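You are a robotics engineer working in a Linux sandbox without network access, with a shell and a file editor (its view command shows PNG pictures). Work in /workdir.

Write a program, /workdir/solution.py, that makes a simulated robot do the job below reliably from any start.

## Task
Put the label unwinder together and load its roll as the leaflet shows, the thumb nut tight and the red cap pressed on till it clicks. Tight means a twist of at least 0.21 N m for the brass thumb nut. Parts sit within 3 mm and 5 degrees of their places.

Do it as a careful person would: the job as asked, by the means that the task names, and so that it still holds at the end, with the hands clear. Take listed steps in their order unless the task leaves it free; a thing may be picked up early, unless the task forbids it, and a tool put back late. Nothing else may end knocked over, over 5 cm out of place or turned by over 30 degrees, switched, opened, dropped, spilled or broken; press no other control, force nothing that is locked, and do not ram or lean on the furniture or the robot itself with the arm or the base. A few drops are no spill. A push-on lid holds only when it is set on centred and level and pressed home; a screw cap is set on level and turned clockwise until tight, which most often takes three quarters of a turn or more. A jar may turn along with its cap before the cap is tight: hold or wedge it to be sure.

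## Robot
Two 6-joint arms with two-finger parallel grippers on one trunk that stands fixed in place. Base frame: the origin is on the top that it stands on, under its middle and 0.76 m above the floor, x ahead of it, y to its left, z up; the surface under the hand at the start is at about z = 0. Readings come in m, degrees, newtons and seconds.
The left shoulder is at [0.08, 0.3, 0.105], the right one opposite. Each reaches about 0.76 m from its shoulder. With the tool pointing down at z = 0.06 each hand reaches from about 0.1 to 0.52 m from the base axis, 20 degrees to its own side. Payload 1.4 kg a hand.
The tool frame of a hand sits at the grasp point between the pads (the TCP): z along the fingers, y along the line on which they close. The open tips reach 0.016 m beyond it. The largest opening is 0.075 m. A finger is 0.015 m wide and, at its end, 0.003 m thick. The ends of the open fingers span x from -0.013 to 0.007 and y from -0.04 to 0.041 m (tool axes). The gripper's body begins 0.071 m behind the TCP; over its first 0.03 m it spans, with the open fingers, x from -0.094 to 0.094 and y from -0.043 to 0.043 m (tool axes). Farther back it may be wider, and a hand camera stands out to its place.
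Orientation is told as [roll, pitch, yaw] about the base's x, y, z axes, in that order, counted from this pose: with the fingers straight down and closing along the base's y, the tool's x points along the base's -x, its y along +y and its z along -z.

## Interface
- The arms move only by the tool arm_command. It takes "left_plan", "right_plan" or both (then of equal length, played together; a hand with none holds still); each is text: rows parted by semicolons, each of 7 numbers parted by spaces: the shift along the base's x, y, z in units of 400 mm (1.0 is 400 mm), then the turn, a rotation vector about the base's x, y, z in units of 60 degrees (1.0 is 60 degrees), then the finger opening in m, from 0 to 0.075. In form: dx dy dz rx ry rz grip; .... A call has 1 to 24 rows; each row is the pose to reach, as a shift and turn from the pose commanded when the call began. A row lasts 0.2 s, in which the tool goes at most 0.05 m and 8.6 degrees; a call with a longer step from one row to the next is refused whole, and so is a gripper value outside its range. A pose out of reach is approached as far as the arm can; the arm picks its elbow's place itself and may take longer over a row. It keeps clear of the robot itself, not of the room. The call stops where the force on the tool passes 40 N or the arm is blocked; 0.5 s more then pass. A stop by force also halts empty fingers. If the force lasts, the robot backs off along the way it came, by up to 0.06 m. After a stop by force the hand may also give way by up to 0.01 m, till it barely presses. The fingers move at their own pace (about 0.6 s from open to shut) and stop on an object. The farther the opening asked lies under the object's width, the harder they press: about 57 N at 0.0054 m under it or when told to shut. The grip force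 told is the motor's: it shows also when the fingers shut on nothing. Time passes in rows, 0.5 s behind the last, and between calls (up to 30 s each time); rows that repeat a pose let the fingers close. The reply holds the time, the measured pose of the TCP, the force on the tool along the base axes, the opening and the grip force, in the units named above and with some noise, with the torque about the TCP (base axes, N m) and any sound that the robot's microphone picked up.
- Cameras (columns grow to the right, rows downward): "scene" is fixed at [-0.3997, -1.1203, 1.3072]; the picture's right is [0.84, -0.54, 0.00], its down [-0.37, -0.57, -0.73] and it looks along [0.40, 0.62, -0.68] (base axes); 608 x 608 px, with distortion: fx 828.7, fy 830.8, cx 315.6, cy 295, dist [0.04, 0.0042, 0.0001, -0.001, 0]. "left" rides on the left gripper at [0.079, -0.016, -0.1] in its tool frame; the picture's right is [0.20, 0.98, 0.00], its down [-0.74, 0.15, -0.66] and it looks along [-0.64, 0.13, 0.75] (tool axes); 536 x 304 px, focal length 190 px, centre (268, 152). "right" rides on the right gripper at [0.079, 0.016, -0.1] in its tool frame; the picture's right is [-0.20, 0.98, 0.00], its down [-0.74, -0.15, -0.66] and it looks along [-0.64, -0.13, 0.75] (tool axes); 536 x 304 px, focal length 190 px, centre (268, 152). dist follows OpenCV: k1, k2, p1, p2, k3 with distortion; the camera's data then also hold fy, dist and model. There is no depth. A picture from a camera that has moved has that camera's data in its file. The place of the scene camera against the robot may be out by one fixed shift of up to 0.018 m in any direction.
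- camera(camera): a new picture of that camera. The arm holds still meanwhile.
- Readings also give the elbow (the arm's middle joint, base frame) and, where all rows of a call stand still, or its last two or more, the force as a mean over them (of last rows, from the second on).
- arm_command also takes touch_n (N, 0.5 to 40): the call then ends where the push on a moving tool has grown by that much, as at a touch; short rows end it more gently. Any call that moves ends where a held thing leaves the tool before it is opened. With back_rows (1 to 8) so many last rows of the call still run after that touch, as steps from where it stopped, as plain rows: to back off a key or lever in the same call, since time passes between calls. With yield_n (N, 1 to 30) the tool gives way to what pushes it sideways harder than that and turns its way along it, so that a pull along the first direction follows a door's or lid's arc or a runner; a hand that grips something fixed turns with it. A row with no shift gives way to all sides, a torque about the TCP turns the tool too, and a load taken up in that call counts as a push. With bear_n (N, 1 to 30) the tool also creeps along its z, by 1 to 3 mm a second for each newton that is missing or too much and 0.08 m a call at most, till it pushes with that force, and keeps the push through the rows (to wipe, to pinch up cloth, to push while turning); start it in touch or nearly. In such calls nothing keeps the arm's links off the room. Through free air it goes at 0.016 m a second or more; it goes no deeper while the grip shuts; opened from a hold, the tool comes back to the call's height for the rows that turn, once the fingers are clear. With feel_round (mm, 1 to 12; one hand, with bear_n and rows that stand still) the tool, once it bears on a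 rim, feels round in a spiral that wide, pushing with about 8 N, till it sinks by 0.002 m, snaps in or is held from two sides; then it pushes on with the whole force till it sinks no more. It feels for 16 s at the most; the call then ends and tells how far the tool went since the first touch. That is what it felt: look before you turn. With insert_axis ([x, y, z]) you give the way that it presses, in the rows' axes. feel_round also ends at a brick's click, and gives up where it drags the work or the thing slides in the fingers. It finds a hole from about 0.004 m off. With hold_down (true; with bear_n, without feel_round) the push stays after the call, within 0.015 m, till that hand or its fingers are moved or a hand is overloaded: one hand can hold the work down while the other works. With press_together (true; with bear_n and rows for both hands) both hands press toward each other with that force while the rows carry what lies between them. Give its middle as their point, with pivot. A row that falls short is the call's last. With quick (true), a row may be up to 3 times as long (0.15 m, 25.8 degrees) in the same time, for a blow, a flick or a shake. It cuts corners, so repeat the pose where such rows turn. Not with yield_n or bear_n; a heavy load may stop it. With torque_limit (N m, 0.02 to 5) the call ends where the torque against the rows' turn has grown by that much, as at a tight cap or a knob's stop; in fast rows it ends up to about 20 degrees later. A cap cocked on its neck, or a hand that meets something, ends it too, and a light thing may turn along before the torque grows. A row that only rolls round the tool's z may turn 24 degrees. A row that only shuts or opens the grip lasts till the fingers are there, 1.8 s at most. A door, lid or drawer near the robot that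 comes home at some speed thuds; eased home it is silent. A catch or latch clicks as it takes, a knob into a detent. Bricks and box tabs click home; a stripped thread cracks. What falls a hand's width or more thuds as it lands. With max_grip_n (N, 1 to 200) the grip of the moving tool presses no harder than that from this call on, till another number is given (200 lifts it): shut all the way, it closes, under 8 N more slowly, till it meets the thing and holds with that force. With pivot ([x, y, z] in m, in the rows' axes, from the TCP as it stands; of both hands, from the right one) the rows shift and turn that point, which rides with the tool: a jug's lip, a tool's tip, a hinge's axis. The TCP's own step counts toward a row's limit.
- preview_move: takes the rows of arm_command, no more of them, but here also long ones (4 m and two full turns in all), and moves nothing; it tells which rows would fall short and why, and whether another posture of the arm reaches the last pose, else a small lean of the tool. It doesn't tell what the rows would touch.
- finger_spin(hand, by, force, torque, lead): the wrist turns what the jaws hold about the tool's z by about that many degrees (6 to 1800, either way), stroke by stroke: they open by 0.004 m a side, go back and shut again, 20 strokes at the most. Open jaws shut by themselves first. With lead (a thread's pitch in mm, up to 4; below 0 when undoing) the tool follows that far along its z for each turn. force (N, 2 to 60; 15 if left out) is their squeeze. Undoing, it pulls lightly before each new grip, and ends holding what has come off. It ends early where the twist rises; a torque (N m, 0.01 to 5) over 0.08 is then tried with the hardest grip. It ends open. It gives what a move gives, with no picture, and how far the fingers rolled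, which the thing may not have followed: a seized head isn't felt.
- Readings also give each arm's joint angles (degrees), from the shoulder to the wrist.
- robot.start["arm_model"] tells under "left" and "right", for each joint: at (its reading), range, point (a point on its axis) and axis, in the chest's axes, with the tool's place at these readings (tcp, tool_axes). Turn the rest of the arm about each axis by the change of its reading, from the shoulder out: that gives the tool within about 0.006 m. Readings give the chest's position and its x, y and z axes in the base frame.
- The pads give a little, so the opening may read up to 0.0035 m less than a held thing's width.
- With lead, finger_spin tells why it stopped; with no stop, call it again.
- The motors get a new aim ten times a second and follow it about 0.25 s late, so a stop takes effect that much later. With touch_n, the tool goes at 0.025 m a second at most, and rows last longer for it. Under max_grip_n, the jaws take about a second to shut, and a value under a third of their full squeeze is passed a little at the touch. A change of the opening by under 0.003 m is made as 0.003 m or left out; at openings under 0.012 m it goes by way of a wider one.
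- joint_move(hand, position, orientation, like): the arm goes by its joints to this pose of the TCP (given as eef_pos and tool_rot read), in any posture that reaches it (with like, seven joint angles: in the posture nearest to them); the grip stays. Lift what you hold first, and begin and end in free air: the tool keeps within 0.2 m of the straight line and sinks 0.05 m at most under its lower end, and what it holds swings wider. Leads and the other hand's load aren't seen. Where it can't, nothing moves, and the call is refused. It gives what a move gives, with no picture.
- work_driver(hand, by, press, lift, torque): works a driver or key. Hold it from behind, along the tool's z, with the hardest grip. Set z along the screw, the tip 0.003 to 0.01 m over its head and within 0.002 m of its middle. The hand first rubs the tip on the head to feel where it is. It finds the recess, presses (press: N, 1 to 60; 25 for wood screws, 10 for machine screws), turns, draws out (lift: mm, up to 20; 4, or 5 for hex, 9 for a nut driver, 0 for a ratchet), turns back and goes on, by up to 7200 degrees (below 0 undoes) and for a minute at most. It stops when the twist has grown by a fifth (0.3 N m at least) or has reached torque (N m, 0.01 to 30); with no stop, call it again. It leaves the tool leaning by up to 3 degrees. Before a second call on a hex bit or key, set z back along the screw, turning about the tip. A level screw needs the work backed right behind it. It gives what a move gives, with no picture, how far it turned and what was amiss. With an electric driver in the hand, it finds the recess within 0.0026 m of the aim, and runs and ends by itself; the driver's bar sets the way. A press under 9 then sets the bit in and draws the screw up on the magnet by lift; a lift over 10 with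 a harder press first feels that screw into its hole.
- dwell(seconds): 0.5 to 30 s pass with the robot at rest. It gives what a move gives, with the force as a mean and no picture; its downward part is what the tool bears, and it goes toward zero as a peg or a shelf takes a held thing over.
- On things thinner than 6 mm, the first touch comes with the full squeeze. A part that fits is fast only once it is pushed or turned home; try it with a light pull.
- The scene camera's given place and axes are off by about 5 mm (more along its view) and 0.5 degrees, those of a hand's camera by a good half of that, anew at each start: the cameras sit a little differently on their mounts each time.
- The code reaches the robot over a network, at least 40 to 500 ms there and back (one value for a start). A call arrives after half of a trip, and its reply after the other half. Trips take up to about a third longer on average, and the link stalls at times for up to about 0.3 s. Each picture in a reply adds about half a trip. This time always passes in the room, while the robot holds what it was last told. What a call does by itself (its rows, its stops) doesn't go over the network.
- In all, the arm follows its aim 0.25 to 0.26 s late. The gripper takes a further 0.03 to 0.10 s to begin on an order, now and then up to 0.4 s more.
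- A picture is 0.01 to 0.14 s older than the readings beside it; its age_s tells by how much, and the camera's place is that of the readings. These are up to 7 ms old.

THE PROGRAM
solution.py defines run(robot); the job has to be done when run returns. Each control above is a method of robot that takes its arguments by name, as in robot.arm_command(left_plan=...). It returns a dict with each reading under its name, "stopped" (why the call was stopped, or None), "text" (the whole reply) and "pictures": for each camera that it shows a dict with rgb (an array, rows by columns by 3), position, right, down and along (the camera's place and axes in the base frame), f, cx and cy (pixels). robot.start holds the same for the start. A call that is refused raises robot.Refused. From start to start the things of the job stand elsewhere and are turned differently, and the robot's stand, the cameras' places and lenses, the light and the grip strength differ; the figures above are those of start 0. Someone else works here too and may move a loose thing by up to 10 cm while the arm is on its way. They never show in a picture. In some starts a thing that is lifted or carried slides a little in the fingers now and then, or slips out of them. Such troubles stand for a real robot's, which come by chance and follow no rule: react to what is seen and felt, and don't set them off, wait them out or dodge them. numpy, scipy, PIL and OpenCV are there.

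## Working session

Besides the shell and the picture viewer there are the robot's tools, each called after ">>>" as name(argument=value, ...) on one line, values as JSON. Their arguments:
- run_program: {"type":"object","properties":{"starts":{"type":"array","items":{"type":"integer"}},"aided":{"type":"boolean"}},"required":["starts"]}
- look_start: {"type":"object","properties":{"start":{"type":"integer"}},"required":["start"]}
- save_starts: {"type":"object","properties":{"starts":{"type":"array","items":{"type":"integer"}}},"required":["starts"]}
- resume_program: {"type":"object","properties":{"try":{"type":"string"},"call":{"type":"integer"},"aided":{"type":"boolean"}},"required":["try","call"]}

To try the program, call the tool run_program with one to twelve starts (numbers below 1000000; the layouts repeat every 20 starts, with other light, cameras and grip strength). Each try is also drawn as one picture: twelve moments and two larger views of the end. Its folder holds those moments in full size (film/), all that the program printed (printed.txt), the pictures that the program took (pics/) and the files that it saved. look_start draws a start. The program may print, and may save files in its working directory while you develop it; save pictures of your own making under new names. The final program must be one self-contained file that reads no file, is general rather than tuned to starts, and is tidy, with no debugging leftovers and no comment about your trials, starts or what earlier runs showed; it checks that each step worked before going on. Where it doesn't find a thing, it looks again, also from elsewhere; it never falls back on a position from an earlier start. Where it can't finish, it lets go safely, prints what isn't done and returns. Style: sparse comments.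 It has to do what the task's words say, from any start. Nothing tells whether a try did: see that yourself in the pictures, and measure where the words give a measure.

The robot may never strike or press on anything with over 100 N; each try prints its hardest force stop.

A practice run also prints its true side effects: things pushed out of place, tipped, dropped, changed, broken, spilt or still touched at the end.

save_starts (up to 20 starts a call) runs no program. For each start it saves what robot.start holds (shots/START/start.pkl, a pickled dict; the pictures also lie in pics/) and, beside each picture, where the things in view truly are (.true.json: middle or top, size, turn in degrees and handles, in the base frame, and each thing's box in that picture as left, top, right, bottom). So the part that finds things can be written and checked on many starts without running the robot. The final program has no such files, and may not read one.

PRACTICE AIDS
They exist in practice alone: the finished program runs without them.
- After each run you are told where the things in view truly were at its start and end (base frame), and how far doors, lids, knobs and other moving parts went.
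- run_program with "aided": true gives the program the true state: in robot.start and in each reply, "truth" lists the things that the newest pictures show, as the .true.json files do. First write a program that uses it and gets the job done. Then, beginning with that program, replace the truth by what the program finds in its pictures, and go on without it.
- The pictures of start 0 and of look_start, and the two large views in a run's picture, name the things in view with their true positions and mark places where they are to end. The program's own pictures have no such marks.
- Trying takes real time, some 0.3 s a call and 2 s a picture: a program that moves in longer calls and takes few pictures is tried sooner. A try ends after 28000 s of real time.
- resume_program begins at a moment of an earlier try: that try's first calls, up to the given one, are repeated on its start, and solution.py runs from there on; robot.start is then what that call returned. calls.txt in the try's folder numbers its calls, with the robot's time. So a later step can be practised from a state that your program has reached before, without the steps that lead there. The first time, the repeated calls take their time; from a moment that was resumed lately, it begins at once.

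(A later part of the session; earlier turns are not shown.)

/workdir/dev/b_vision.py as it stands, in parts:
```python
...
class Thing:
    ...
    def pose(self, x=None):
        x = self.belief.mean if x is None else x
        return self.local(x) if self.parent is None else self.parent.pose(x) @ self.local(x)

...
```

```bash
        self.survey(scene.flanges if part in scene.flanges else scene.small_parts)
        for _ in range(3):
            self.locate(self.hands_for(part.position())[0], part)
            plan = self.plan(part)
            debug('plan', part.name, plan and (plan[0].side, round(plan[1] / DEG)))
            if plan:
                hand, lean = plan
                self.study(hand, scene.base, 0.15)
                return self.pick(hand, part, lean)
            self.relay(part)
        raise Setback(f"no hand can bring the {part.name} to its place")

    # Fitting

    def aim(self, hand):
        """Brings the held part just over the rim that it has to pass."""
        scene, part = self.scene, hand.held
        base, seat = scene.base, part.seat
        if self.attempt or not base.confirmed():
            self.locate(hand, base)
        yaws = list(self.seat_yaws(hand, part, self.lean_of(hand)))
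        if not yaws:
            self.put_aside(hand)
        yaw = self.choose(yaws, f"to fit the {part.name}")
        self.travel(hand, self.holding(hand, base.at(seat.peg, seat.peg[2] + 0.025), yaw))
        for count, height in enumerate([seat.peg[2] + 0.012, seat.rim + 0.007] + [seat.rim + 0.004] * 4):
            shot = hand.shoot()
            seen = scene.update(shot)
            if base.lost or (count == 0 and base not in seen):
                raise Setback("the base is not where it was")
            scene.track_held(shot, part)
            debug('aim', hand, part, base.at(seat.peg, seat.rim))
            if count > 1 and level_gap(part.position(), base.at(seat.peg, 0)) < 0.7 * MM:
                break
            hand.follow([self.holding(hand, base.at(seat.peg, height), yaw)], step=0.01)

    def lower(self, hand):
        """Slides the held part down its peg, feeling for the way where it sticks."""
        part = hand.held
        base, seat = self.scene.base, part.seat
        for _ in range(3):
            if not hand.sink(part.position()[2] - seat.release):
                if part.position()[2] > seat.release + 3 * MM:
                    hand.press(5, 2, feel_round=4)
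                hand.press(1, 12)
            self.scene.track_held(hand.shoot(), part)
            debug('low', hand, part, base.at(seat.peg, seat.release))
            if level_gap(part.position(), base.at(seat.peg, 0)) > 4.5 * MM:
                break
            if part.position()[2] < seat.release + 3 * MM:
                return
        raise Setback(f"the {part.name} did not go on")

    def press_cap(self, hand):
        hand.set_grip(0, max_grip_n=48)
        for force in (10, 16, 22, 27, 30):
            if not self.clicked():
                hand.press(force, 12)
        hand.press(1, 20)

    def clicked(self):
        return any(sound in hand.sounds for hand in (self.right, self.left) for sound in ("snap", "click"))

    def height_of(self, hand, part):
        """How high the part sits on its peg, as seen from here or from elsewhere."""
        scene = self.scene
        poses = self.viewpoints(hand, scene.base.at(part.seat.peg, 0))
        while True:
            shot = hand.shoot()
            height = scene.height_on_peg(shot, part) if scene.base in scene.update(shot, [scene.base]) else None
            if height is not None:
                return height
            pose = next(poses, None)
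            if pose is None:
                part.put(frame(scene.base.at(part.seat.peg, 0)), 0.0)
                part.lost = True
                raise Setback(f"the {part.name} does not show on its peg")
            self.back_off(hand)
            self.travel(hand, pose)

    def fit_held(self, hand):
        part = hand.held
        self.lower(hand)
        if part is self.scene.cap:
            self.press_cap(hand)
        height = part.position()[2]
        self.let_go(hand)
        self.scene.mount(part, height)
        self.back_off(hand)

    def nut_poses(self, hand):
        """The hand's pose on the nut as a function of its swivel, and how far it can swivel either way."""
        nut, base = self.scene.nut, self.scene.base
        bearing = hand.chain.polar(base.at(SPINDLE, 0))[1]
        for span in np.array([90, 70, 50, 30]) * DEG:
            for lean in LEANS[:4]:
                def pose(swivel, rise=0.0):
                    return grasp_pose(nut, base.at(SPINDLE, nut.seat.rest + rise), bearing + swivel, lean)

                if all(hand.reaches(pose(swivel)) for swivel in (-span, 0, span)) and hand.reaches(pose(0, 0.02)):
                    debug('nut', span / DEG, lean / DEG)
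                    return pose, span
        raise Setback("the thumb nut cannot be turned from here")

    def screw_down(self, hand):
        """Turns the nut on stroke by stroke, since the wrist's range is small."""
        nut, (pose, span) = self.scene.nut, self.nut_poses(hand)
        idle_twists = []

        def swing(end, rise=0.0, **options):
            start = rotvec(hand.pose()[:3, :3] @ pose(0)[:3, :3].T)[2]
            shares = np.linspace(0, 1, int(abs(end - start) / (7.6 * DEG)) + 2)[1:]
            return hand.follow([pose(start + share * (end - start), share * rise) for share in shares], **options)

        def take_hold(swivel, force):
            hand.set_grip(nut.width + 0.014)
            swing(swivel)
            self.look(hand)
            if self.scene.base.lost:
                raise Setback("the base is not where it was")
            hand.go(pose(swivel), 1 * MM)
            hand.set_grip(0, max_grip_n=force)
            if abs(hand.opening + 1 * MM - nut.width) > 3 * MM:
                raise Setback("the fingers did not close on the thumb nut")

        hand.grip = wide(nut)
        self.travel(hand, pose(0, 0.04))
        if self.scene.base not in self.look(hand):
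            raise Setback("the base is not where it was")
        hand.go(pose(0), step=0.01)
        for _ in range(int(8 * np.pi / span)):
            take_hold(span, 25)
            if not swing(-span, -1.5 * MM, torque_limit=0.15):
                idle_twists.append(hand.twist())
                continue
            take_hold(span / 2, 200)
            friction = np.clip(np.median(idle_twists or [0.08]), 0.04, 0.2)
            debug('idle', np.array(idle_twists))
            if self.tighten(hand, TIGHT_NM + friction):
                self.back_off(hand)
                return
        raise Setback("the thumb nut did not come tight")

    def tighten(self, hand, reading):
        for _ in range(20):
            hand.follow([about(self.scene.base.at(SPINDLE, 0), -2.5 * DEG * UP) @ hand.pose()])
            if hand.twist() > reading:
                return True
        return False

    def install(self, part):
        """Takes the part from wherever it is now one go further to its place, and checks it there."""
        scene = self.scene
        if part.parent is None:
            self.fetch(part)
        if part.parent is scene.base:
            hand = self.right
            self.locate(hand, scene.base)
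        else:
            hand = part.parent
            self.right.sounds = self.left.sounds = ""
            self.aim(hand)
            self.fit_held(hand)
        for _ in range(3):
            height = self.height_of(hand, part)
            debug('height', part.name, height * 1e3)
            seated = height < part.seat.rest + 2.5 * MM
            if seated and (self.tight if part is scene.nut else part is not scene.cap or self.clicked()):
                return
            if part is scene.nut and height < part.seat.release + 3 * MM:
                self.screw_down(hand)
                self.tight = True
            else:
                lean = self.least_lean(lambda lean: self.pick_yaws(hand, part, lean))
                self.grasp(hand, part, LEANS[1] if lean is None else lean)
                self.fit_held(hand)
        raise Setback(f"the {part.name} does not sit in its place")

    tight = False

    def put_aside(self, hand):
        spots = self.free_spots(hand, hand.held)
        self.set_down(hand, spots[0] if len(spots) else hand.held.home)

    def attempt_to(self, action, *arguments):
        """Runs the action. After a setback it backs the hands off and returns False."""
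        try:
            action(*arguments)
            return True
        except (Setback, self.robot.Refused) as trouble:
            print(f"Setback: {trouble}.")
        for hand in (self.right, self.left) * 2:
            with suppress(Setback, self.robot.Refused):
                self.back_off(hand)
        return False

    def run(self):
        for hand in (self.right, self.left):
            self.attempt_to(self.park, hand)
        to_do = list(self.scene.parts)
        while to_do and self.attempt < 6:
            if self.attempt_to(self.install, to_do[0]):
                checkpoint(self, to_do[0].name.split()[-2])
                to_do, self.attempt = to_do[1:], 0
            else:
                self.attempt += 1
        self.attempt = 0
        for hand in (self.right, self.left):
            if hand.held and not self.attempt_to(self.put_aside, hand) and hand.held:
                self.attempt_to(self.set_down, hand, hand.held.home)
            self.attempt_to(self.park, hand)
        print("Not done: " + ", ".join(part.name for part in to_do) + "." if to_do else "The unwinder is assembled.")


def run(robot):
    Job(robot).run()
EOF
python3 - <<'EOF'
def sub(path, a, b):
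    s=open(path).read(); assert s.count(a)==1,(path,a,s.count(a)); open(path,'w').write(s.replace(a,b))
sub('a_core.py','from collections import namedtuple\n','from collections import namedtuple\nfrom contextlib import suppress\n')
sub('z_dev.py',"if kind in ('track', 'adopt'):","if kind in ('track', 'adopt', 'peg'):")
sub('z_dev.py',"(fit.support[thing], fit.traces[thing].share, fit.surprise, reach)","(fit.support, fit.share, fit.surprise, reach)")
sub('z_dev.py',"for th, tr in fit.traces.items():","for th, tr in [(thing, fit.trace)]:")
sub('z_dev.py',"elif kind == 'aim':","elif kind in ('aim', 'low'):")
sub('z_dev.py',"print(n, 'aim', part.name","print(n, kind, part.name")
sub('z_dev.py',"'sound' in o['text'].lower()","o.get('heard')")
sub('z_dev.py',"if isinstance(o, (list, set)):","if type(o) in (list, set, tuple):")
sub('z_dev.py',"{'list': list, 'set': set}","{'list': list, 'set': set, 'tuple': tuple}")
sub('z_dev.py',"    return ('@val', o)","    return ('@val', tuple(o) if isinstance(o, Seat) else o)")
sub('z_dev.py',"('belief', 'index', 'parent', 'anchor')","('belief', 'index', 'parent', 'anchor', 'lost', 'only_seen_from', 'home')")
sub('z_dev.py',"t and t['centre'])","t and t['centre'], t and t.get('tilt', ''))")
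EOF
printf '\n\ndef experiment(robot):\n    Job(robot).run()\n' > x0.py && ./mk.sh x0.py && python3 - <<'EOF'
import pickle
exec(open('/workdir/solution.py').read())
class R: start=pickle.load(open('/workdir/shots/19/start.pkl','rb'))
job=Job(R); h=job.right; p=job.scene.collar
g=grasp_pose(p,np.array([.3,-.3,0]),.3,12*DEG); p.put(inverse(g)@frame([.3,-.3,0],rot(UP*.3)),0.,parent=h); h.held=p
print(job.lean_of(h)/DEG)
local=inverse(g)@frame([.3,-.3,0]); upright = unit(local[:3, 2] * [1, 0, 1]); axes = np.c_[np.cross([0, 1, 0], upright), [0, 1, 0], upright]
p.put(frame(local[:3,3],axes),0.,parent=h); print(gap(job.holding(h,np.array([.3,-.3,0]),.3),g))
EOF
```

```text
12.0
(np.float64(1.936701630535251e-14), np.float64(3.031570402920648e-17))
```

>>> run_program(starts=[1,12], aided=true)

```text
start 1: the program ran to its end; ended at 799 s after 486 calls; force stops 0; side effects: none; picture: runs/014_start1/film.png
truly, at the start (base frame, m): unwinder base middle [0.215, -0.009, 0.053], turned -145.0 degrees; brake collar middle [0.288, -0.288, 0.01], turned -77.0 degrees; blue hub flange middle [0.31, 0.357, 0.017], turned -84.0 degrees; blank label roll middle [0.376, -0.272, 0.025], turned -77.0 degrees; orange top flange middle [0.437, 0.369, 0.013], turned -84.0 degrees; guide roller middle [0.401, -0.354, 0.029], turned -77.0 degrees; brass thumb nut middle [0.33, -0.36, 0.012], turned -77.0 degrees; red post cap middle [0.27, -0.359, 0.012], turned -77.0 degrees; flange tray middle [0.374, 0.363, 0.005], turned -84.0 degrees; unwinder parts tray middle [0.332, -0.324, 0.01], turned -77.0 degrees; status card middle [0.438, -0.535, 0.033], turned -90.0 degrees; done sign stand middle [0.499, -0.535, 0.026], turned -90.0 degrees; in-progress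 sign stand middle [0.299, -0.535, 0.026], turned -90.0 degrees; left end divider middle [0.495, 0.544, 0.045], turned -91.0 degrees; status card middle [0.652, 0.429, 0.033], turned -91.0 degrees; status card middle [0.238, -0.535, 0.033], turned -90.0 degrees
truly, at the end (base frame, m): unwinder base middle [0.216, -0.01, 0.053], turned -145.0 degrees; blue hub flange middle [0.245, 0.011, 0.039], turned -162.0 degrees; orange top flange middle [0.244, 0.011, 0.079], turned -155.0 degrees; guide roller middle [0.149, -0.032, 0.051], turned -41.0 degrees; brass thumb nut middle [0.244, 0.01, 0.096], turned 39.0 degrees; status card middle [0.238, -0.535, 0.033], turned -90.0 degrees; in-progress sign stand middle [0.299, -0.535, 0.026], turned -90.0 degrees; flange tray middle [0.374, 0.363, 0.005], turned -84.0 degrees; unwinder parts tray middle [0.332, -0.324, 0.01], turned -77.0 degrees; status card middle [0.438, -0.535, 0.033], turned -90.0 degrees; done sign stand middle [0.499, -0.535, 0.026], turned -90.0 degrees; left end divider middle [0.495, 0.544, 0.045], turned -91.0 degrees; spare lane divider middle [0.515, -0.625, 0.045], turned -90.0 degrees; label unwinder leaflet middle [0.574, 0.041, 0.133], turned -88.0 degrees; spare lane divider middle [0.515, -0.675, 0.045], turned -90.0 degrees; status card middle [0.652, 0.429, 0.033], turned -91.0 degrees
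0.05, -0.05] op 0.0172 26.8 STOP None []
#466 track red cap OK sup 0.92 sh 0.90 su 0.9 re 0.0 [ 262.9 -357.6    5.1] true [0.27, -0.358, 0.012] 0
#466 held red cap [-1.5 -0.1 17.6] dx [-0.2 -0.1 -1. ] [-0.2  0.2  0. ] op 0.0172 26.8 F [ 0.4 -0.5  0.9]
#468 track red cap OK sup 0.91 sh 0.88 su 1.0 re 0.0 [ 260.7 -356.9   61.8] true [0.268, -0.357, 0.069] 0
#468 held red cap [-1.8 -0.1 17.9] dx [ 0.1 -0.1 -1.3] [-0.1  0.2  0. ] op 0.0172 26.8 F [ 0.   1.5 -1.3]
#470 track base OK sup 0.98 sh 0.62 su 1.6 re 2.5 [208.1  -7.6   0. ] true [0.216, -0.01, 0.053] 0
#470 track red cap OK sup 0.93 sh 0.88 su 1.1 re 0.0 [142.1 -33.1 115.5] true [0.15, -0.036, 0.123] 1
#470 aim red cap [ 2.  -2.6 28.5] tilt [-0.3 -0.3] F [ 1.3 -1.5 -0.3] op 0.0172
#472 track base OK sup 0.99 sh 0.60 su 1.3 re 2.5 [208.1  -7.6   0. ] true [0.216, -0.01, 0.053] 0
#472 track red cap OK sup 0.92 sh 0.90 su 1.0 re 0.0 [141.7 -30.1 101.4] true [0.15, -0.033, 0.109] 0
#472 aim red cap [ 1.5  0.4 14.4] tilt [-0.3  0.1] F [-0.1 -0.2  0.6] op 0.0172
#474 track base OK sup 0.98 sh 0.60 su 1.6 re 2.5 [208.1  -7.6   0. ] true [0.216, -0.01, 0.053] 0
#474 track red cap OK sup 0.88 sh 0.90 su 0.4 re 0.0 [139.9 -30.6  92.7] true [0.148, -0.033, 0.1] 0
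#474 aim red cap [-0.2 -0.1  5.7] tilt [-0.3  0.3] F [0.7 0.3 1.7] op 0.0172
#477 track red cap OK sup 0.87 sh 0.90 su 0.7 re 0.0 [140.1 -30.6  81.8] true [0.148, -0.033, 0.089] 0
#477 low red cap [-0.1 -0.1 -0.2] tilt [-0.2  0.3] F [ 0.2 -0.6 -0.1] op 0.0172
#478 arm_command {'max_grip_n': 48} t 775.6 F [0.1, -0.2, 0.2] M [0.01, -0.01, 0.01] op 0.0169 48.2 STOP None []
#479 arm_command {'bear_n': 10, 'insert_axis': [-0.007, 0.049, -0.999]} t 778.7 F [1.5, 1.5, 9.6] M [-0.07, 0.02, -0.02] op 0.0169 48.4 STOP None []
#480 arm_command {'bear_n': 16, 'insert_axis': [-0.007, 0.049, -0.999]} t 781.9 F [0.4, 0.4, 17.1] M [-0.05, -0.02, 0.02] op 0.0169 48.3 STOP None []
#481 arm_command {'bear_n': 22, 'insert_axis': [-0.007, 0.049, -0.999]} t 785.0 F [-0.8, 0.4, 21.1] M [-0.15, -0.01, 0.01] op 0.0169 48.2 STOP None ['heard: snap']
#482 arm_command {'bear_n': 1, 'insert_axis': [-0.006, 0.049, -0.999]} t 789.8 F [-2.6, -1.4, 3.7] M [-0.11, -0.18, 0.0] op 0.0169 48.5 STOP None []
#485 track base OK sup 0.99 sh 0.73 su 1.0 re 2.5 [208.1  -7.6   0. ] true [0.216, -0.01, 0.053] 0
#485 peg red cap OK sup 0.79 sh 1.00 su 1.6 re 2.0 [140.2 -31.2  80.1] true [0.149, -0.032, 0.086] 0
#485 height red cap 80.12
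CHECKPOINT red 485
The unwinder is assembled.
cpu 31.556429265

start 12: the program ran to its end; ended at 1203 s after 692 calls; force stops 0; side effects: none; picture: runs/014_start12/film.png
truly, at the start (base frame, m): unwinder base middle [0.229, -0.216, 0.053], turned 60.0 degrees; brake collar middle [0.231, -0.566, 0.01], turned -83.0 degrees; blue hub flange middle [0.318, 0.094, 0.017], turned -72.0 degrees; blank label roll middle [0.321, -0.559, 0.025], turned -83.0 degrees; orange top flange middle [0.44, 0.132, 0.013], turned -72.0 degrees; guide roller middle [0.337, -0.643, 0.029], turned -83.0 degrees; brass thumb nut middle [0.266, -0.642, 0.012], turned -83.0 degrees; red post cap middle [0.206, -0.634, 0.012], turned -83.0 degrees; left end divider middle [0.445, 0.294, 0.045], turned -91.0 degrees; status card middle [0.188, -0.785, 0.033], turned -90.0 degrees; flange tray middle [0.379, 0.113, 0.005], turned -72.0 degrees; in-progress sign stand middle [0.249, -0.785, 0.026], turned -90.0 degrees; unwinder parts tray middle [0.271, -0.606, 0.01], turned -83.0 degrees; status card middle [0.602, 0.179, 0.033], turned -91.0 degrees; tall carton middle [0.317, 0.545, 0.143], turned -97.0 degrees; pending sign stand middle [0.663, 0.178, 0.026], turned -91.0 degrees
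truly, at the end (base frame, m): unwinder base middle [0.231, -0.216, 0.053], turned 61.0 degrees; blue hub flange middle [0.214, -0.246, 0.039], turned -94.0 degrees; blank label roll middle [0.214, -0.245, 0.05], turned -21.0 degrees; orange top flange middle [0.214, -0.247, 0.079], turned -165.0 degrees; guide roller middle [0.282, -0.166, 0.051], turned -25.0 degrees; brass thumb nut middle [0.213, -0.246, 0.096], turned -80.0 degrees; red post cap middle [0.281, -0.166, 0.086], turned 11.0 degrees; left end divider middle [0.445, 0.294, 0.045], turned -91.0 degrees; unwinder parts tray middle [0.272, -0.606, 0.01], turned -83.0 degrees; flange tray middle [0.379, 0.113, 0.005], turned -72.0 degrees; label unwinder leaflet middle [0.469, -0.255, 0.133], turned -96.0 degrees; status card middle [0.188, -0.785, 0.033], turned -90.0 degrees; in-progress sign stand middle [0.249, -0.785, 0.026], turned -90.0 degrees; status card middle [0.602, 0.179, 0.033], turned -91.0 degrees; status card middle [0.388, -0.785, 0.033], turned -90.0 degrees
sh 0.86 su 0.7 re 0.0 [ 296.4 -168.4  112.6] true [0.282, -0.168, 0.119] 0
#672 aim red cap [-0.  -1.9 25.6] tilt [0.5 0.1] F [-1.4 -2.1 -1.3] op 0.017
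#674 track base OK sup 0.99 sh 0.36 su 0.8 re 2.5 [ 244.9 -216.5    0. ] true [0.231, -0.216, 0.053] 0
#674 track red cap OK sup 0.82 sh 0.86 su 0.8 re 0.0 [ 298.7 -166.7   99.2] true [0.284, -0.166, 0.106] 0
#674 aim red cap [ 2.3 -0.2 12.2] tilt [0.3 0.2] F [0.9 1.1 1. ] op 0.017
#676 track base OK sup 1.00 sh 0.35 su 3.0 re 2.5 [ 244.9 -216.5    0. ] true [0.231, -0.216, 0.053] 0
#676 track red cap OK sup 0.84 sh 0.86 su 0.5 re 0.0 [ 296.9 -167.6   92.6] true [0.283, -0.167, 0.099] 0
#676 aim red cap [ 0.5 -1.1  5.6] tilt [0.3 0.2] F [2.  1.5 1.2] op 0.017
#678 track base OK sup 1.00 sh 0.35 su 1.3 re 2.5 [ 244.9 -216.5    0. ] true [0.231, -0.216, 0.053] 0
#678 track red cap OK sup 0.82 sh 0.86 su 0.5 re 0.0 [ 296.1 -165.7   90.5] true [0.282, -0.165, 0.097] 1
#678 aim red cap [-0.3  0.7  3.5] tilt [0.2 0.2] F [0.9 0.2 0.7] op 0.017
#680 track base OK sup 1.00 sh 0.35 su 0.9 re 2.5 [ 244.9 -216.5    0. ] true [0.231, -0.216, 0.053] 0
#680 track red cap OK sup 0.86 sh 0.86 su 0.4 re 0.0 [ 296.  -166.1   91.6] true [0.282, -0.165, 0.098] 1
#680 aim red cap [-0.4  0.4  4.6] tilt [-0.2 -0.1] F [-0.1  0.4 -0.5] op 0.017
#683 track red cap OK sup 0.88 sh 0.86 su 0.5 re 0.0 [ 295.7 -166.4   82.4] true [0.281, -0.166, 0.089] 1
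#683 low red cap [-0.7  0.   0.4] tilt [-0.1 -0.1] F [-0.6 -0.1  1.2] op 0.017
#684 arm_command {'max_grip_n': 48} t 1180.7 F [-0.3, -0.4, -0.2] M [-0.01, 0.05, -0.01] op 0.017 50.5 STOP None []
#685 arm_command {'bear_n': 10, 'insert_axis': [-0.062, -0.024, -0.998]} t 1183.7 F [1.6, 0.9, 10.5] M [-0.01, -0.05, 0.02] op 0.017 50.8 STOP None []
#686 arm_command {'bear_n': 16, 'insert_axis': [-0.062, -0.025, -0.998]} t 1186.8 F [1.3, 0.2, 16.4] M [0.03, -0.03, 0.04] op 0.017 50.5 STOP None []
#687 arm_command {'bear_n': 22, 'insert_axis': [-0.061, -0.025, -0.998]} t 1189.8 F [1.6, 1.1, 22.4] M [0.02, -0.08, 0.0] op 0.017 50.7 STOP None ['heard: snap']
#688 arm_command {'bear_n': 1, 'insert_axis': [-0.061, -0.025, -0.998]} t 1194.5 F [-0.8, -0.1, 2.5] M [-0.16, -0.09, 0.02] op 0.017 50.7 STOP None []
#691 track base OK sup 1.00 sh 0.36 su 2.4 re 2.5 [ 244.9 -216.5    0. ] true [0.231, -0.216, 0.053] 0
#691 peg red cap OK sup 0.91 sh 1.00 su 0.7 re 2.0 [ 296.1 -166.5   78.1] true [0.281, -0.166, 0.086] 0
#691 height red cap 78.14
CHECKPOINT red 691
The unwinder is assembled.
cpu 38.418820171
```

```bash
cd /workdir && cat > dev/brief.sh <<'EOF'
#!/bin/bash
# usage: brief.sh run
grep -E "Setback|plan |spots|height |low |idle|nut [0-9]|heard|STOP [^N]|feel_round|Not done|assembled|Traceback|Error|re 99" /workdir/runs/$1/printed.txt | sed -E 's/ tilt \[.*F/ F/; s/.insert_axis.: \[[^]]*\]//; s/; the commanded pose.*//' | cut -c1-${2:-170}
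EOF
chmod +x dev/brief.sh; dev/brief.sh 014_start1; dev/brief.sh 014_start12; grep -c FAIL runs/014_start*/printed.txt
```

```text
#18 cand thumb nut 0.82 [ 0.323 -0.363  0.004] False
#18 cand thumb nut 0.2 [ 0.306 -0.359  0.004] False
#18 cand thumb nut 0.16 [ 0.216 -0.785  0.004] False
#24 plan brake collar ('right', 0)
#35 arm_command {} t 56.0 F [0.7, 1.0, 1.4] M [-0.01, 0.05, 0.04] op 0.0 0.0 STOP stopped in row 16 (right hand): the held thing left the tool
Setback: the brake collar slipped out of the fingers.
#40 plan brake collar ('right', 0)
#51 arm_command {} t 77.0 F [1.5, 1.5, 0.1] M [-0.02, 0.02, -0.05] op 0.0179 0.1 STOP stopped in row 5 (right hand): the held thing left the tool
Setback: the brake collar slipped out of the fingers.
#57 plan brake collar ('right', 0)
#68 arm_command {} t 101.6 F [2.2, 0.3, 0.6] M [0.0, 0.0, -0.02] op 0.013 0.0 STOP stopped in row 11 (right hand): the held thing left the tool
Setback: the brake collar slipped out of the fingers.
#73 plan brake collar ('right', 10)
#87 track brake collar OK sup 0.85 sh 0.90 su 1.3 re 99.0 [236.6  12.8 129.4] true [0.242, 0.01, 0.135] 0
#102 low brake collar [ 0.9 -0.8 -0. ] F [-1.2  0.3  0.1] op 0.0315
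#105 height brake collar 14.16
#125 plan blue hub flange ('left', 0)
#165 low blue hub flange [ 0.1 -0.1  0. ] F [-1.7  1.7 -0.4] op 0.0229
#168 height blue hub flange 28.04
#171 plan label roll ('right', 10)
#197 low label roll [ 1.  -0.1  0.8] F [-0.7 -1.4 -1.3] op 0.0569
#200 height label roll 29.97
#204 plan orange top flange ('left', 0)
#226 low orange top flange [ 0.  -0.  -0.4] F [ 1.6 -1.5  0.6] op 0.0307
#229 height orange top flange 71.82
#232 plan thumb nut ('right', 0)
#252 low thumb nut [-0.5  0.5 -0.9] F [2.  3.4 0.4] op 0.0283
#255 height thumb nut 96.39
#255 nut 90.0 0.0
#349 arm_command {'torque_limit': 0.15} t 610.6 F [1.2, 2.1, 2.0] M [-0.11, 0.09, -0.08] op 0.0278 21.6 STOP stopped in row 4 (right hand): the torque grew by the amount 
#355 idle [ 0.028  0.04   0.031  0.039  0.02  -0.009  0.04   0.002  0.019  0.019  0.039 -0.   ]
#380 height thumb nut 88.56
#382 plan guide roller ('right', 0)
#392 track guide roller OK sup 0.82 sh 0.82 su 1.3 re 99.0 [ 395.  -354.2    2.5] true [0.401, -0.354, 0.029] 0
#393 arm_command {} t 670.1 F [0.2, 0.0, -0.6] M [0.02, -0.01, 0.01] op 0.0 13.0 STOP stopped in row 6 (right hand): the held thing left the tool
Setback: the guide roller slipped out of the fingers.
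#399 plan guide roller ('right', 0)
#409 arm_command {} t 690.5 F [0.1, -1.3, 1.0] M [-0.01, 0.0, 0.02] op 0.0 18.3 STOP stopped in row 6 (right hand): the held thing left the tool
Setback: the guide roller slipped out of the fingers.
#415 plan guide roller ('right', 0)
#424 track guide roller OK sup 0.74 sh 0.88 su 1.2 re 99.0 [ 393.9 -353.8    2.2] true [0.4, -0.354, 0.029] 0
#426 track guide roller OK sup 0.88 sh 0.93 su 3.5 re 99.0 [ 394.1 -353.6   45. ] true [0.401, -0.355, 0.072] 1
Setback: the base is not where it was.
Setback: the base is not where it was.
#452 low guide roller [2.7 2.  0.2] F [0.6 3.5 0.3] op 0.0208
#455 height guide roller 26.86
#458 plan red cap ('right', 0)
#477 low red cap [-0.1 -0.1 -0.2] F [ 0.2 -0.6 -0.1] op 0.0172
#481 arm_command {'bear_n': 22, } t 785.0 F [-0.8, 0.4, 21.1] M [-0.15, -0.01, 0.01] op 0.0169 48.2 STOP None ['heard: snap']
#485 height red cap 80.12
The unwinder is assembled.
#19 cand thumb nut 0.7 [ 0.278 -0.648  0.004] False
#19 cand thumb nut 0.45 [ 0.272 -0.633  0.004] False
#19 cand thumb nut 0.39 [ 0.359 -0.604  0.004] True
#25 plan brake collar ('right', 0)
#56 arm_command {'bear_n': 5, , 'feel_round': 4} t 88.6 F [1.0, -0.5, 4.7] M [-0.1, -0.07, -0.01] op 0.032 28.7 STOP None ["right hand out of reach, approached as far as 
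#58 low brake collar [0.8 1.2 4.2] F [ 0.9 -0.5  4.4] op 0.032
#61 arm_command {'bear_n': 5, , 'feel_round': 4} t 110.9 F [1.6, 1.1, 4.9] M [0.02, 0.02, 0.0] op 0.032 29.0 STOP None ["right hand out of reach, approached as far as the
#63 low brake collar [ 1.2 -1.1  4.4] F [1.7 2.3 3.6] op 0.032
#66 arm_command {'bear_n': 5, , 'feel_round': 4} t 133.1 F [-3.3, -5.4, 6.8] M [0.14, -0.05, -0.01] op 0.032 28.3 STOP None ["right hand out of reach, approached as far a
#68 low brake collar [0.3 2.  3. ] F [-5.1 -4.5  2.4] op 0.032
Setback: the brake collar did not go on.
#83 track brake collar OK sup 0.76 sh 0.93 su 0.8 re 99.0 [ 226.2 -245.2  109.5] true [0.211, -0.246, 0.116] 4
#97 arm_command {'bear_n': 5, , 'feel_round': 4} t 180.9 F [1.2, 2.0, 8.6] M [-0.1, -0.05, 0.04] op 0.032 28.0 STOP None ['the right tool went since the first touch: [0.0
#99 low brake collar [ 2.1 -0.4  4.1] F [1.  1.6 2.6] op 0.032
#102 arm_command {'bear_n': 5, , 'feel_round': 4} t 203.0 F [-1.3, 1.7, 6.9] M [-0.07, -0.18, 0.0] op 0.032 27.1 STOP None ['the right tool went since the first touch: [0
#104 low brake collar [2.3 0.2 3.9] F [-1.2  0.9  1.9] op 0.032
#107 arm_command {'bear_n': 5, , 'feel_round': 4} t 224.8 F [0.1, 1.4, 4.5] M [-0.25, 0.01, 0.02] op 0.032 27.5 STOP None ['the right tool went since the first touch: [0.
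#109 low brake collar [2.4 1.3 3.7] F [-0.5  0.4  2.4] op 0.032
Setback: the brake collar did not go on.
#115 spots 84 [ 0.3  -0.06  0.  ] 0.03
Setback: no hand pose to fit the brake collar.
#127 plan brake collar ('right', 0)
#164 arm_command {'bear_n': 5, , 'feel_round': 4} t 305.9 F [0.5, 2.5, 8.4] M [-0.07, 0.08, 0.01] op 0.032 27.2 STOP None ['the right tool went since the first touch: [0.
#166 low brake collar [1.9 0.6 3.4] F [0.1 1.  3.3] op 0.032
#169 arm_command {'bear_n': 5, , 'feel_round': 4} t 327.7 F [-1.4, 1.1, 7.5] M [-0.15, 0.06, -0.02] op 0.032 27.2 STOP None ['the right tool went since the first touch: [
#171 low brake collar [1.5 0.7 3.2] F [-2.6  0.1  2. ] op 0.032
#174 arm_command {'bear_n': 5, , 'feel_round': 4} t 349.6 F [0.3, 1.3, 4.8] M [-0.17, 0.01, 0.06] op 0.032 27.7 STOP None ['the right tool went since the first touch: [-0
#176 low brake collar [1.  1.6 3.2] F [-2.1  0.1  2.6] op 0.032
Setback: the brake collar did not go on.
#200 low brake collar [1.4 1.5 3.1] F [-1.2  0.2  2.6] op 0.032
#205 low brake collar [1.5 1.5 3.2] F [-0.8 -0.2  3.3] op 0.032
#210 low brake collar [1.3 1.2 3.2] F [-1.7 -0.7  2. ] op 0.032
Setback: the brake collar did not go on.
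#232 low brake collar [2.1 0.5 2.9] F [-0.8  0.5  2.9] op 0.032
#235 height brake collar 16.42
#258 plan blue hub flange ('right', 15)
#286 arm_command {'bear_n': 5, , 'feel_round': 4} t 501.3 F [0.0, 0.0, 0.0] M [0.02, 0.04, 0.02] op 0.0235 27.8 STOP None ["right hand out of reach, approached as far as 
#288 low blue hub flange [ 0.7  0.4 32.6] F [0.  0.  0.8] op 0.0235
#290 arm_command {'bear_n': 5, , 'feel_round': 4} t 516.1 F [1.1, 0.8, 1.4] M [-0.21, 0.37, -0.11] op 0.0235 27.1 STOP None ["right hand out of reach, approached as far a
#292 low blue hub flange [ 1.1  0.3 29.3] F [0.9 1.4 1.1] op 0.0235
#294 arm_command {'bear_n': 5, , 'feel_round': 4} t 530.7 F [1.1, 1.1, 1.5] M [-0.21, 0.31, -0.02] op 0.0235 27.1 STOP None ["right hand out of reach, approached as far a
#296 low blue hub flange [ 1.1  0.3 29.3] F [1.6 0.5 1.2] op 0.0235
Setback: the blue hub flange did not go on.
#314 arm_command {'bear_n': 5, , 'feel_round': 4} t 560.4 F [-0.9, -0.5, -0.7] M [-0.01, 0.02, -0.01] op 0.0235 27.5 STOP None ["right hand out of reach, approached as fa
#316 low blue hub flange [ 0.5  0.8 30. ] F [ 1.2  0.1 -0.3] op 0.0235
#318 arm_command {'bear_n': 5, , 'feel_round': 4} t 575.0 F [0.7, -0.2, -0.9] M [-0.01, 0.03, 0.01] op 0.0235 27.9 STOP None ["right hand out of reach, approached as far 
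#320 low blue hub flange [ 0.8  1.3 29.4] F [-0.1 -0.6  0.8] op 0.0235
#322 arm_command {'bear_n': 5, , 'feel_round': 4} t 589.6 F [0.9, -1.0, -0.3] M [-0.04, 0.02, 0.0] op 0.0235 27.3 STOP None ["right hand out of reach, approached as far a
#324 low blue hub flange [ 0.8  1.3 29.4] F [-0.5  0.4 -1.2] op 0.0235
Setback: the blue hub flange did not go on.
#341 arm_command {'bear_n': 5, , 'feel_round': 4} t 614.3 F [2.0, 0.7, 1.2] M [-0.18, 0.67, 0.12] op 0.0235 27.5 STOP stopped in row 2 (right hand): it sank and bears aga
#343 low blue hub flange [ 0.1  0.2 19.3] F [2.6 1.5 2.1] op 0.0235
#345 arm_command {'bear_n': 5, , 'feel_round': 4} t 631.3 F [3.1, 0.4, 2.1] M [-0.24, 0.75, 0.11] op 0.0235 27.4 STOP None ["right hand out of reach, approached as far as
#347 low blue hub flange [ 0.1  0.2 19.3] F [3.6 1.4 3.3] op 0.0235
#349 arm_command {'bear_n': 5, , 'feel_round': 4} t 648.3 F [2.7, 0.7, 3.3] M [-0.21, 0.69, 0.1] op 0.0235 27.2 STOP None ["right hand out of reach, approached as far as 
#351 low blue hub flange [ 0.   0.4 19.3] F [1.9 0.1 2.1] op 0.0235
Setback: the blue hub flange did not go on.
#368 arm_command {'bear_n': 5, , 'feel_round': 4} t 676.5 F [0.6, 0.5, -0.6] M [-0.04, 0.1, 0.0] op 0.0231 27.2 STOP stopped in row 2 (right hand): it sank and bears agai
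#370 track blue hub flange OK sup 0.91 sh 0.76 su 2.4 re 99.0 [ 228.6 -245.6   28.4] true [0.214, -0.246, 0.039] 1
#370 low blue hub flange [0.8 0.9 0.4] F [0.6 0.2 1.8] op 0.0231
#373 height blue hub flange 26.92
#375 plan label roll ('right', 10)
#403 low label roll [ 0.4  1.3 -0. ] F [-0.7 -0.7 -0.3] op 0.0564
#406 height label roll 31.44
#409 plan orange top flange None
#411 spots 18 [0.16 0.04 0.  ] 0.06
#435 plan orange top flange ('right', 5)
#450 track orange top flange OK sup 0.85 sh 0.88 su 0.4 re 99.0 [ 227.8 -247.7  135.5] true [0.214, -0.247, 0.141] 1
#464 low orange top flange [-0.4 -0.2  0.6] F [0.4 0.3 0.9] op 0.0299
#467 height orange top flange 72.54
#469 plan thumb nut ('right', 0)
#484 track thumb nut OK sup 0.82 sh 0.94 su 0.6 re 99.0 [ 224.9 -248.5  132.8] true [0.21, -0.248, 0.14] 1
#494 low thumb nut [ 0.1  0.  -0.4] F [ 0.3  1.1 -0.6] op 0.0275
#497 height thumb nut 97.89
#497 nut 90.0 0.0
#600 arm_command {'torque_limit': 0.15} t 1082.2 F [0.0, 1.1, 1.1] M [-0.05, -0.06, -0.05] op 0.0275 21.9 STOP stopped in row 3 (right hand): the torque grew by the amoun
#605 idle [ 0.006  0.03   0.011  0.05   0.033  0.     0.041 -0.01   0.043  0.054  0.047  0.021]
#620 height thumb nut 89.84
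#622 plan guide roller ('right', 15)
#652 low guide roller [0.5 0.5 0.1] F [-1.3  0.1  0.5] op 0.0204
#655 height guide roller 26.58
#657 plan red cap ('right', 0)
#683 low red cap [-0.7  0.   0.4] F [-0.6 -0.1  1.2] op 0.017
#687 arm_command {'bear_n': 22, } t 1189.8 F [1.6, 1.1, 22.4] M [0.02, -0.08, 0.0] op 0.017 50.7 STOP None ['heard: snap']
#691 height red cap 78.14
The unwinder is assembled.
runs/014_start1/printed.txt:6
runs/014_start12/printed.txt:5
```

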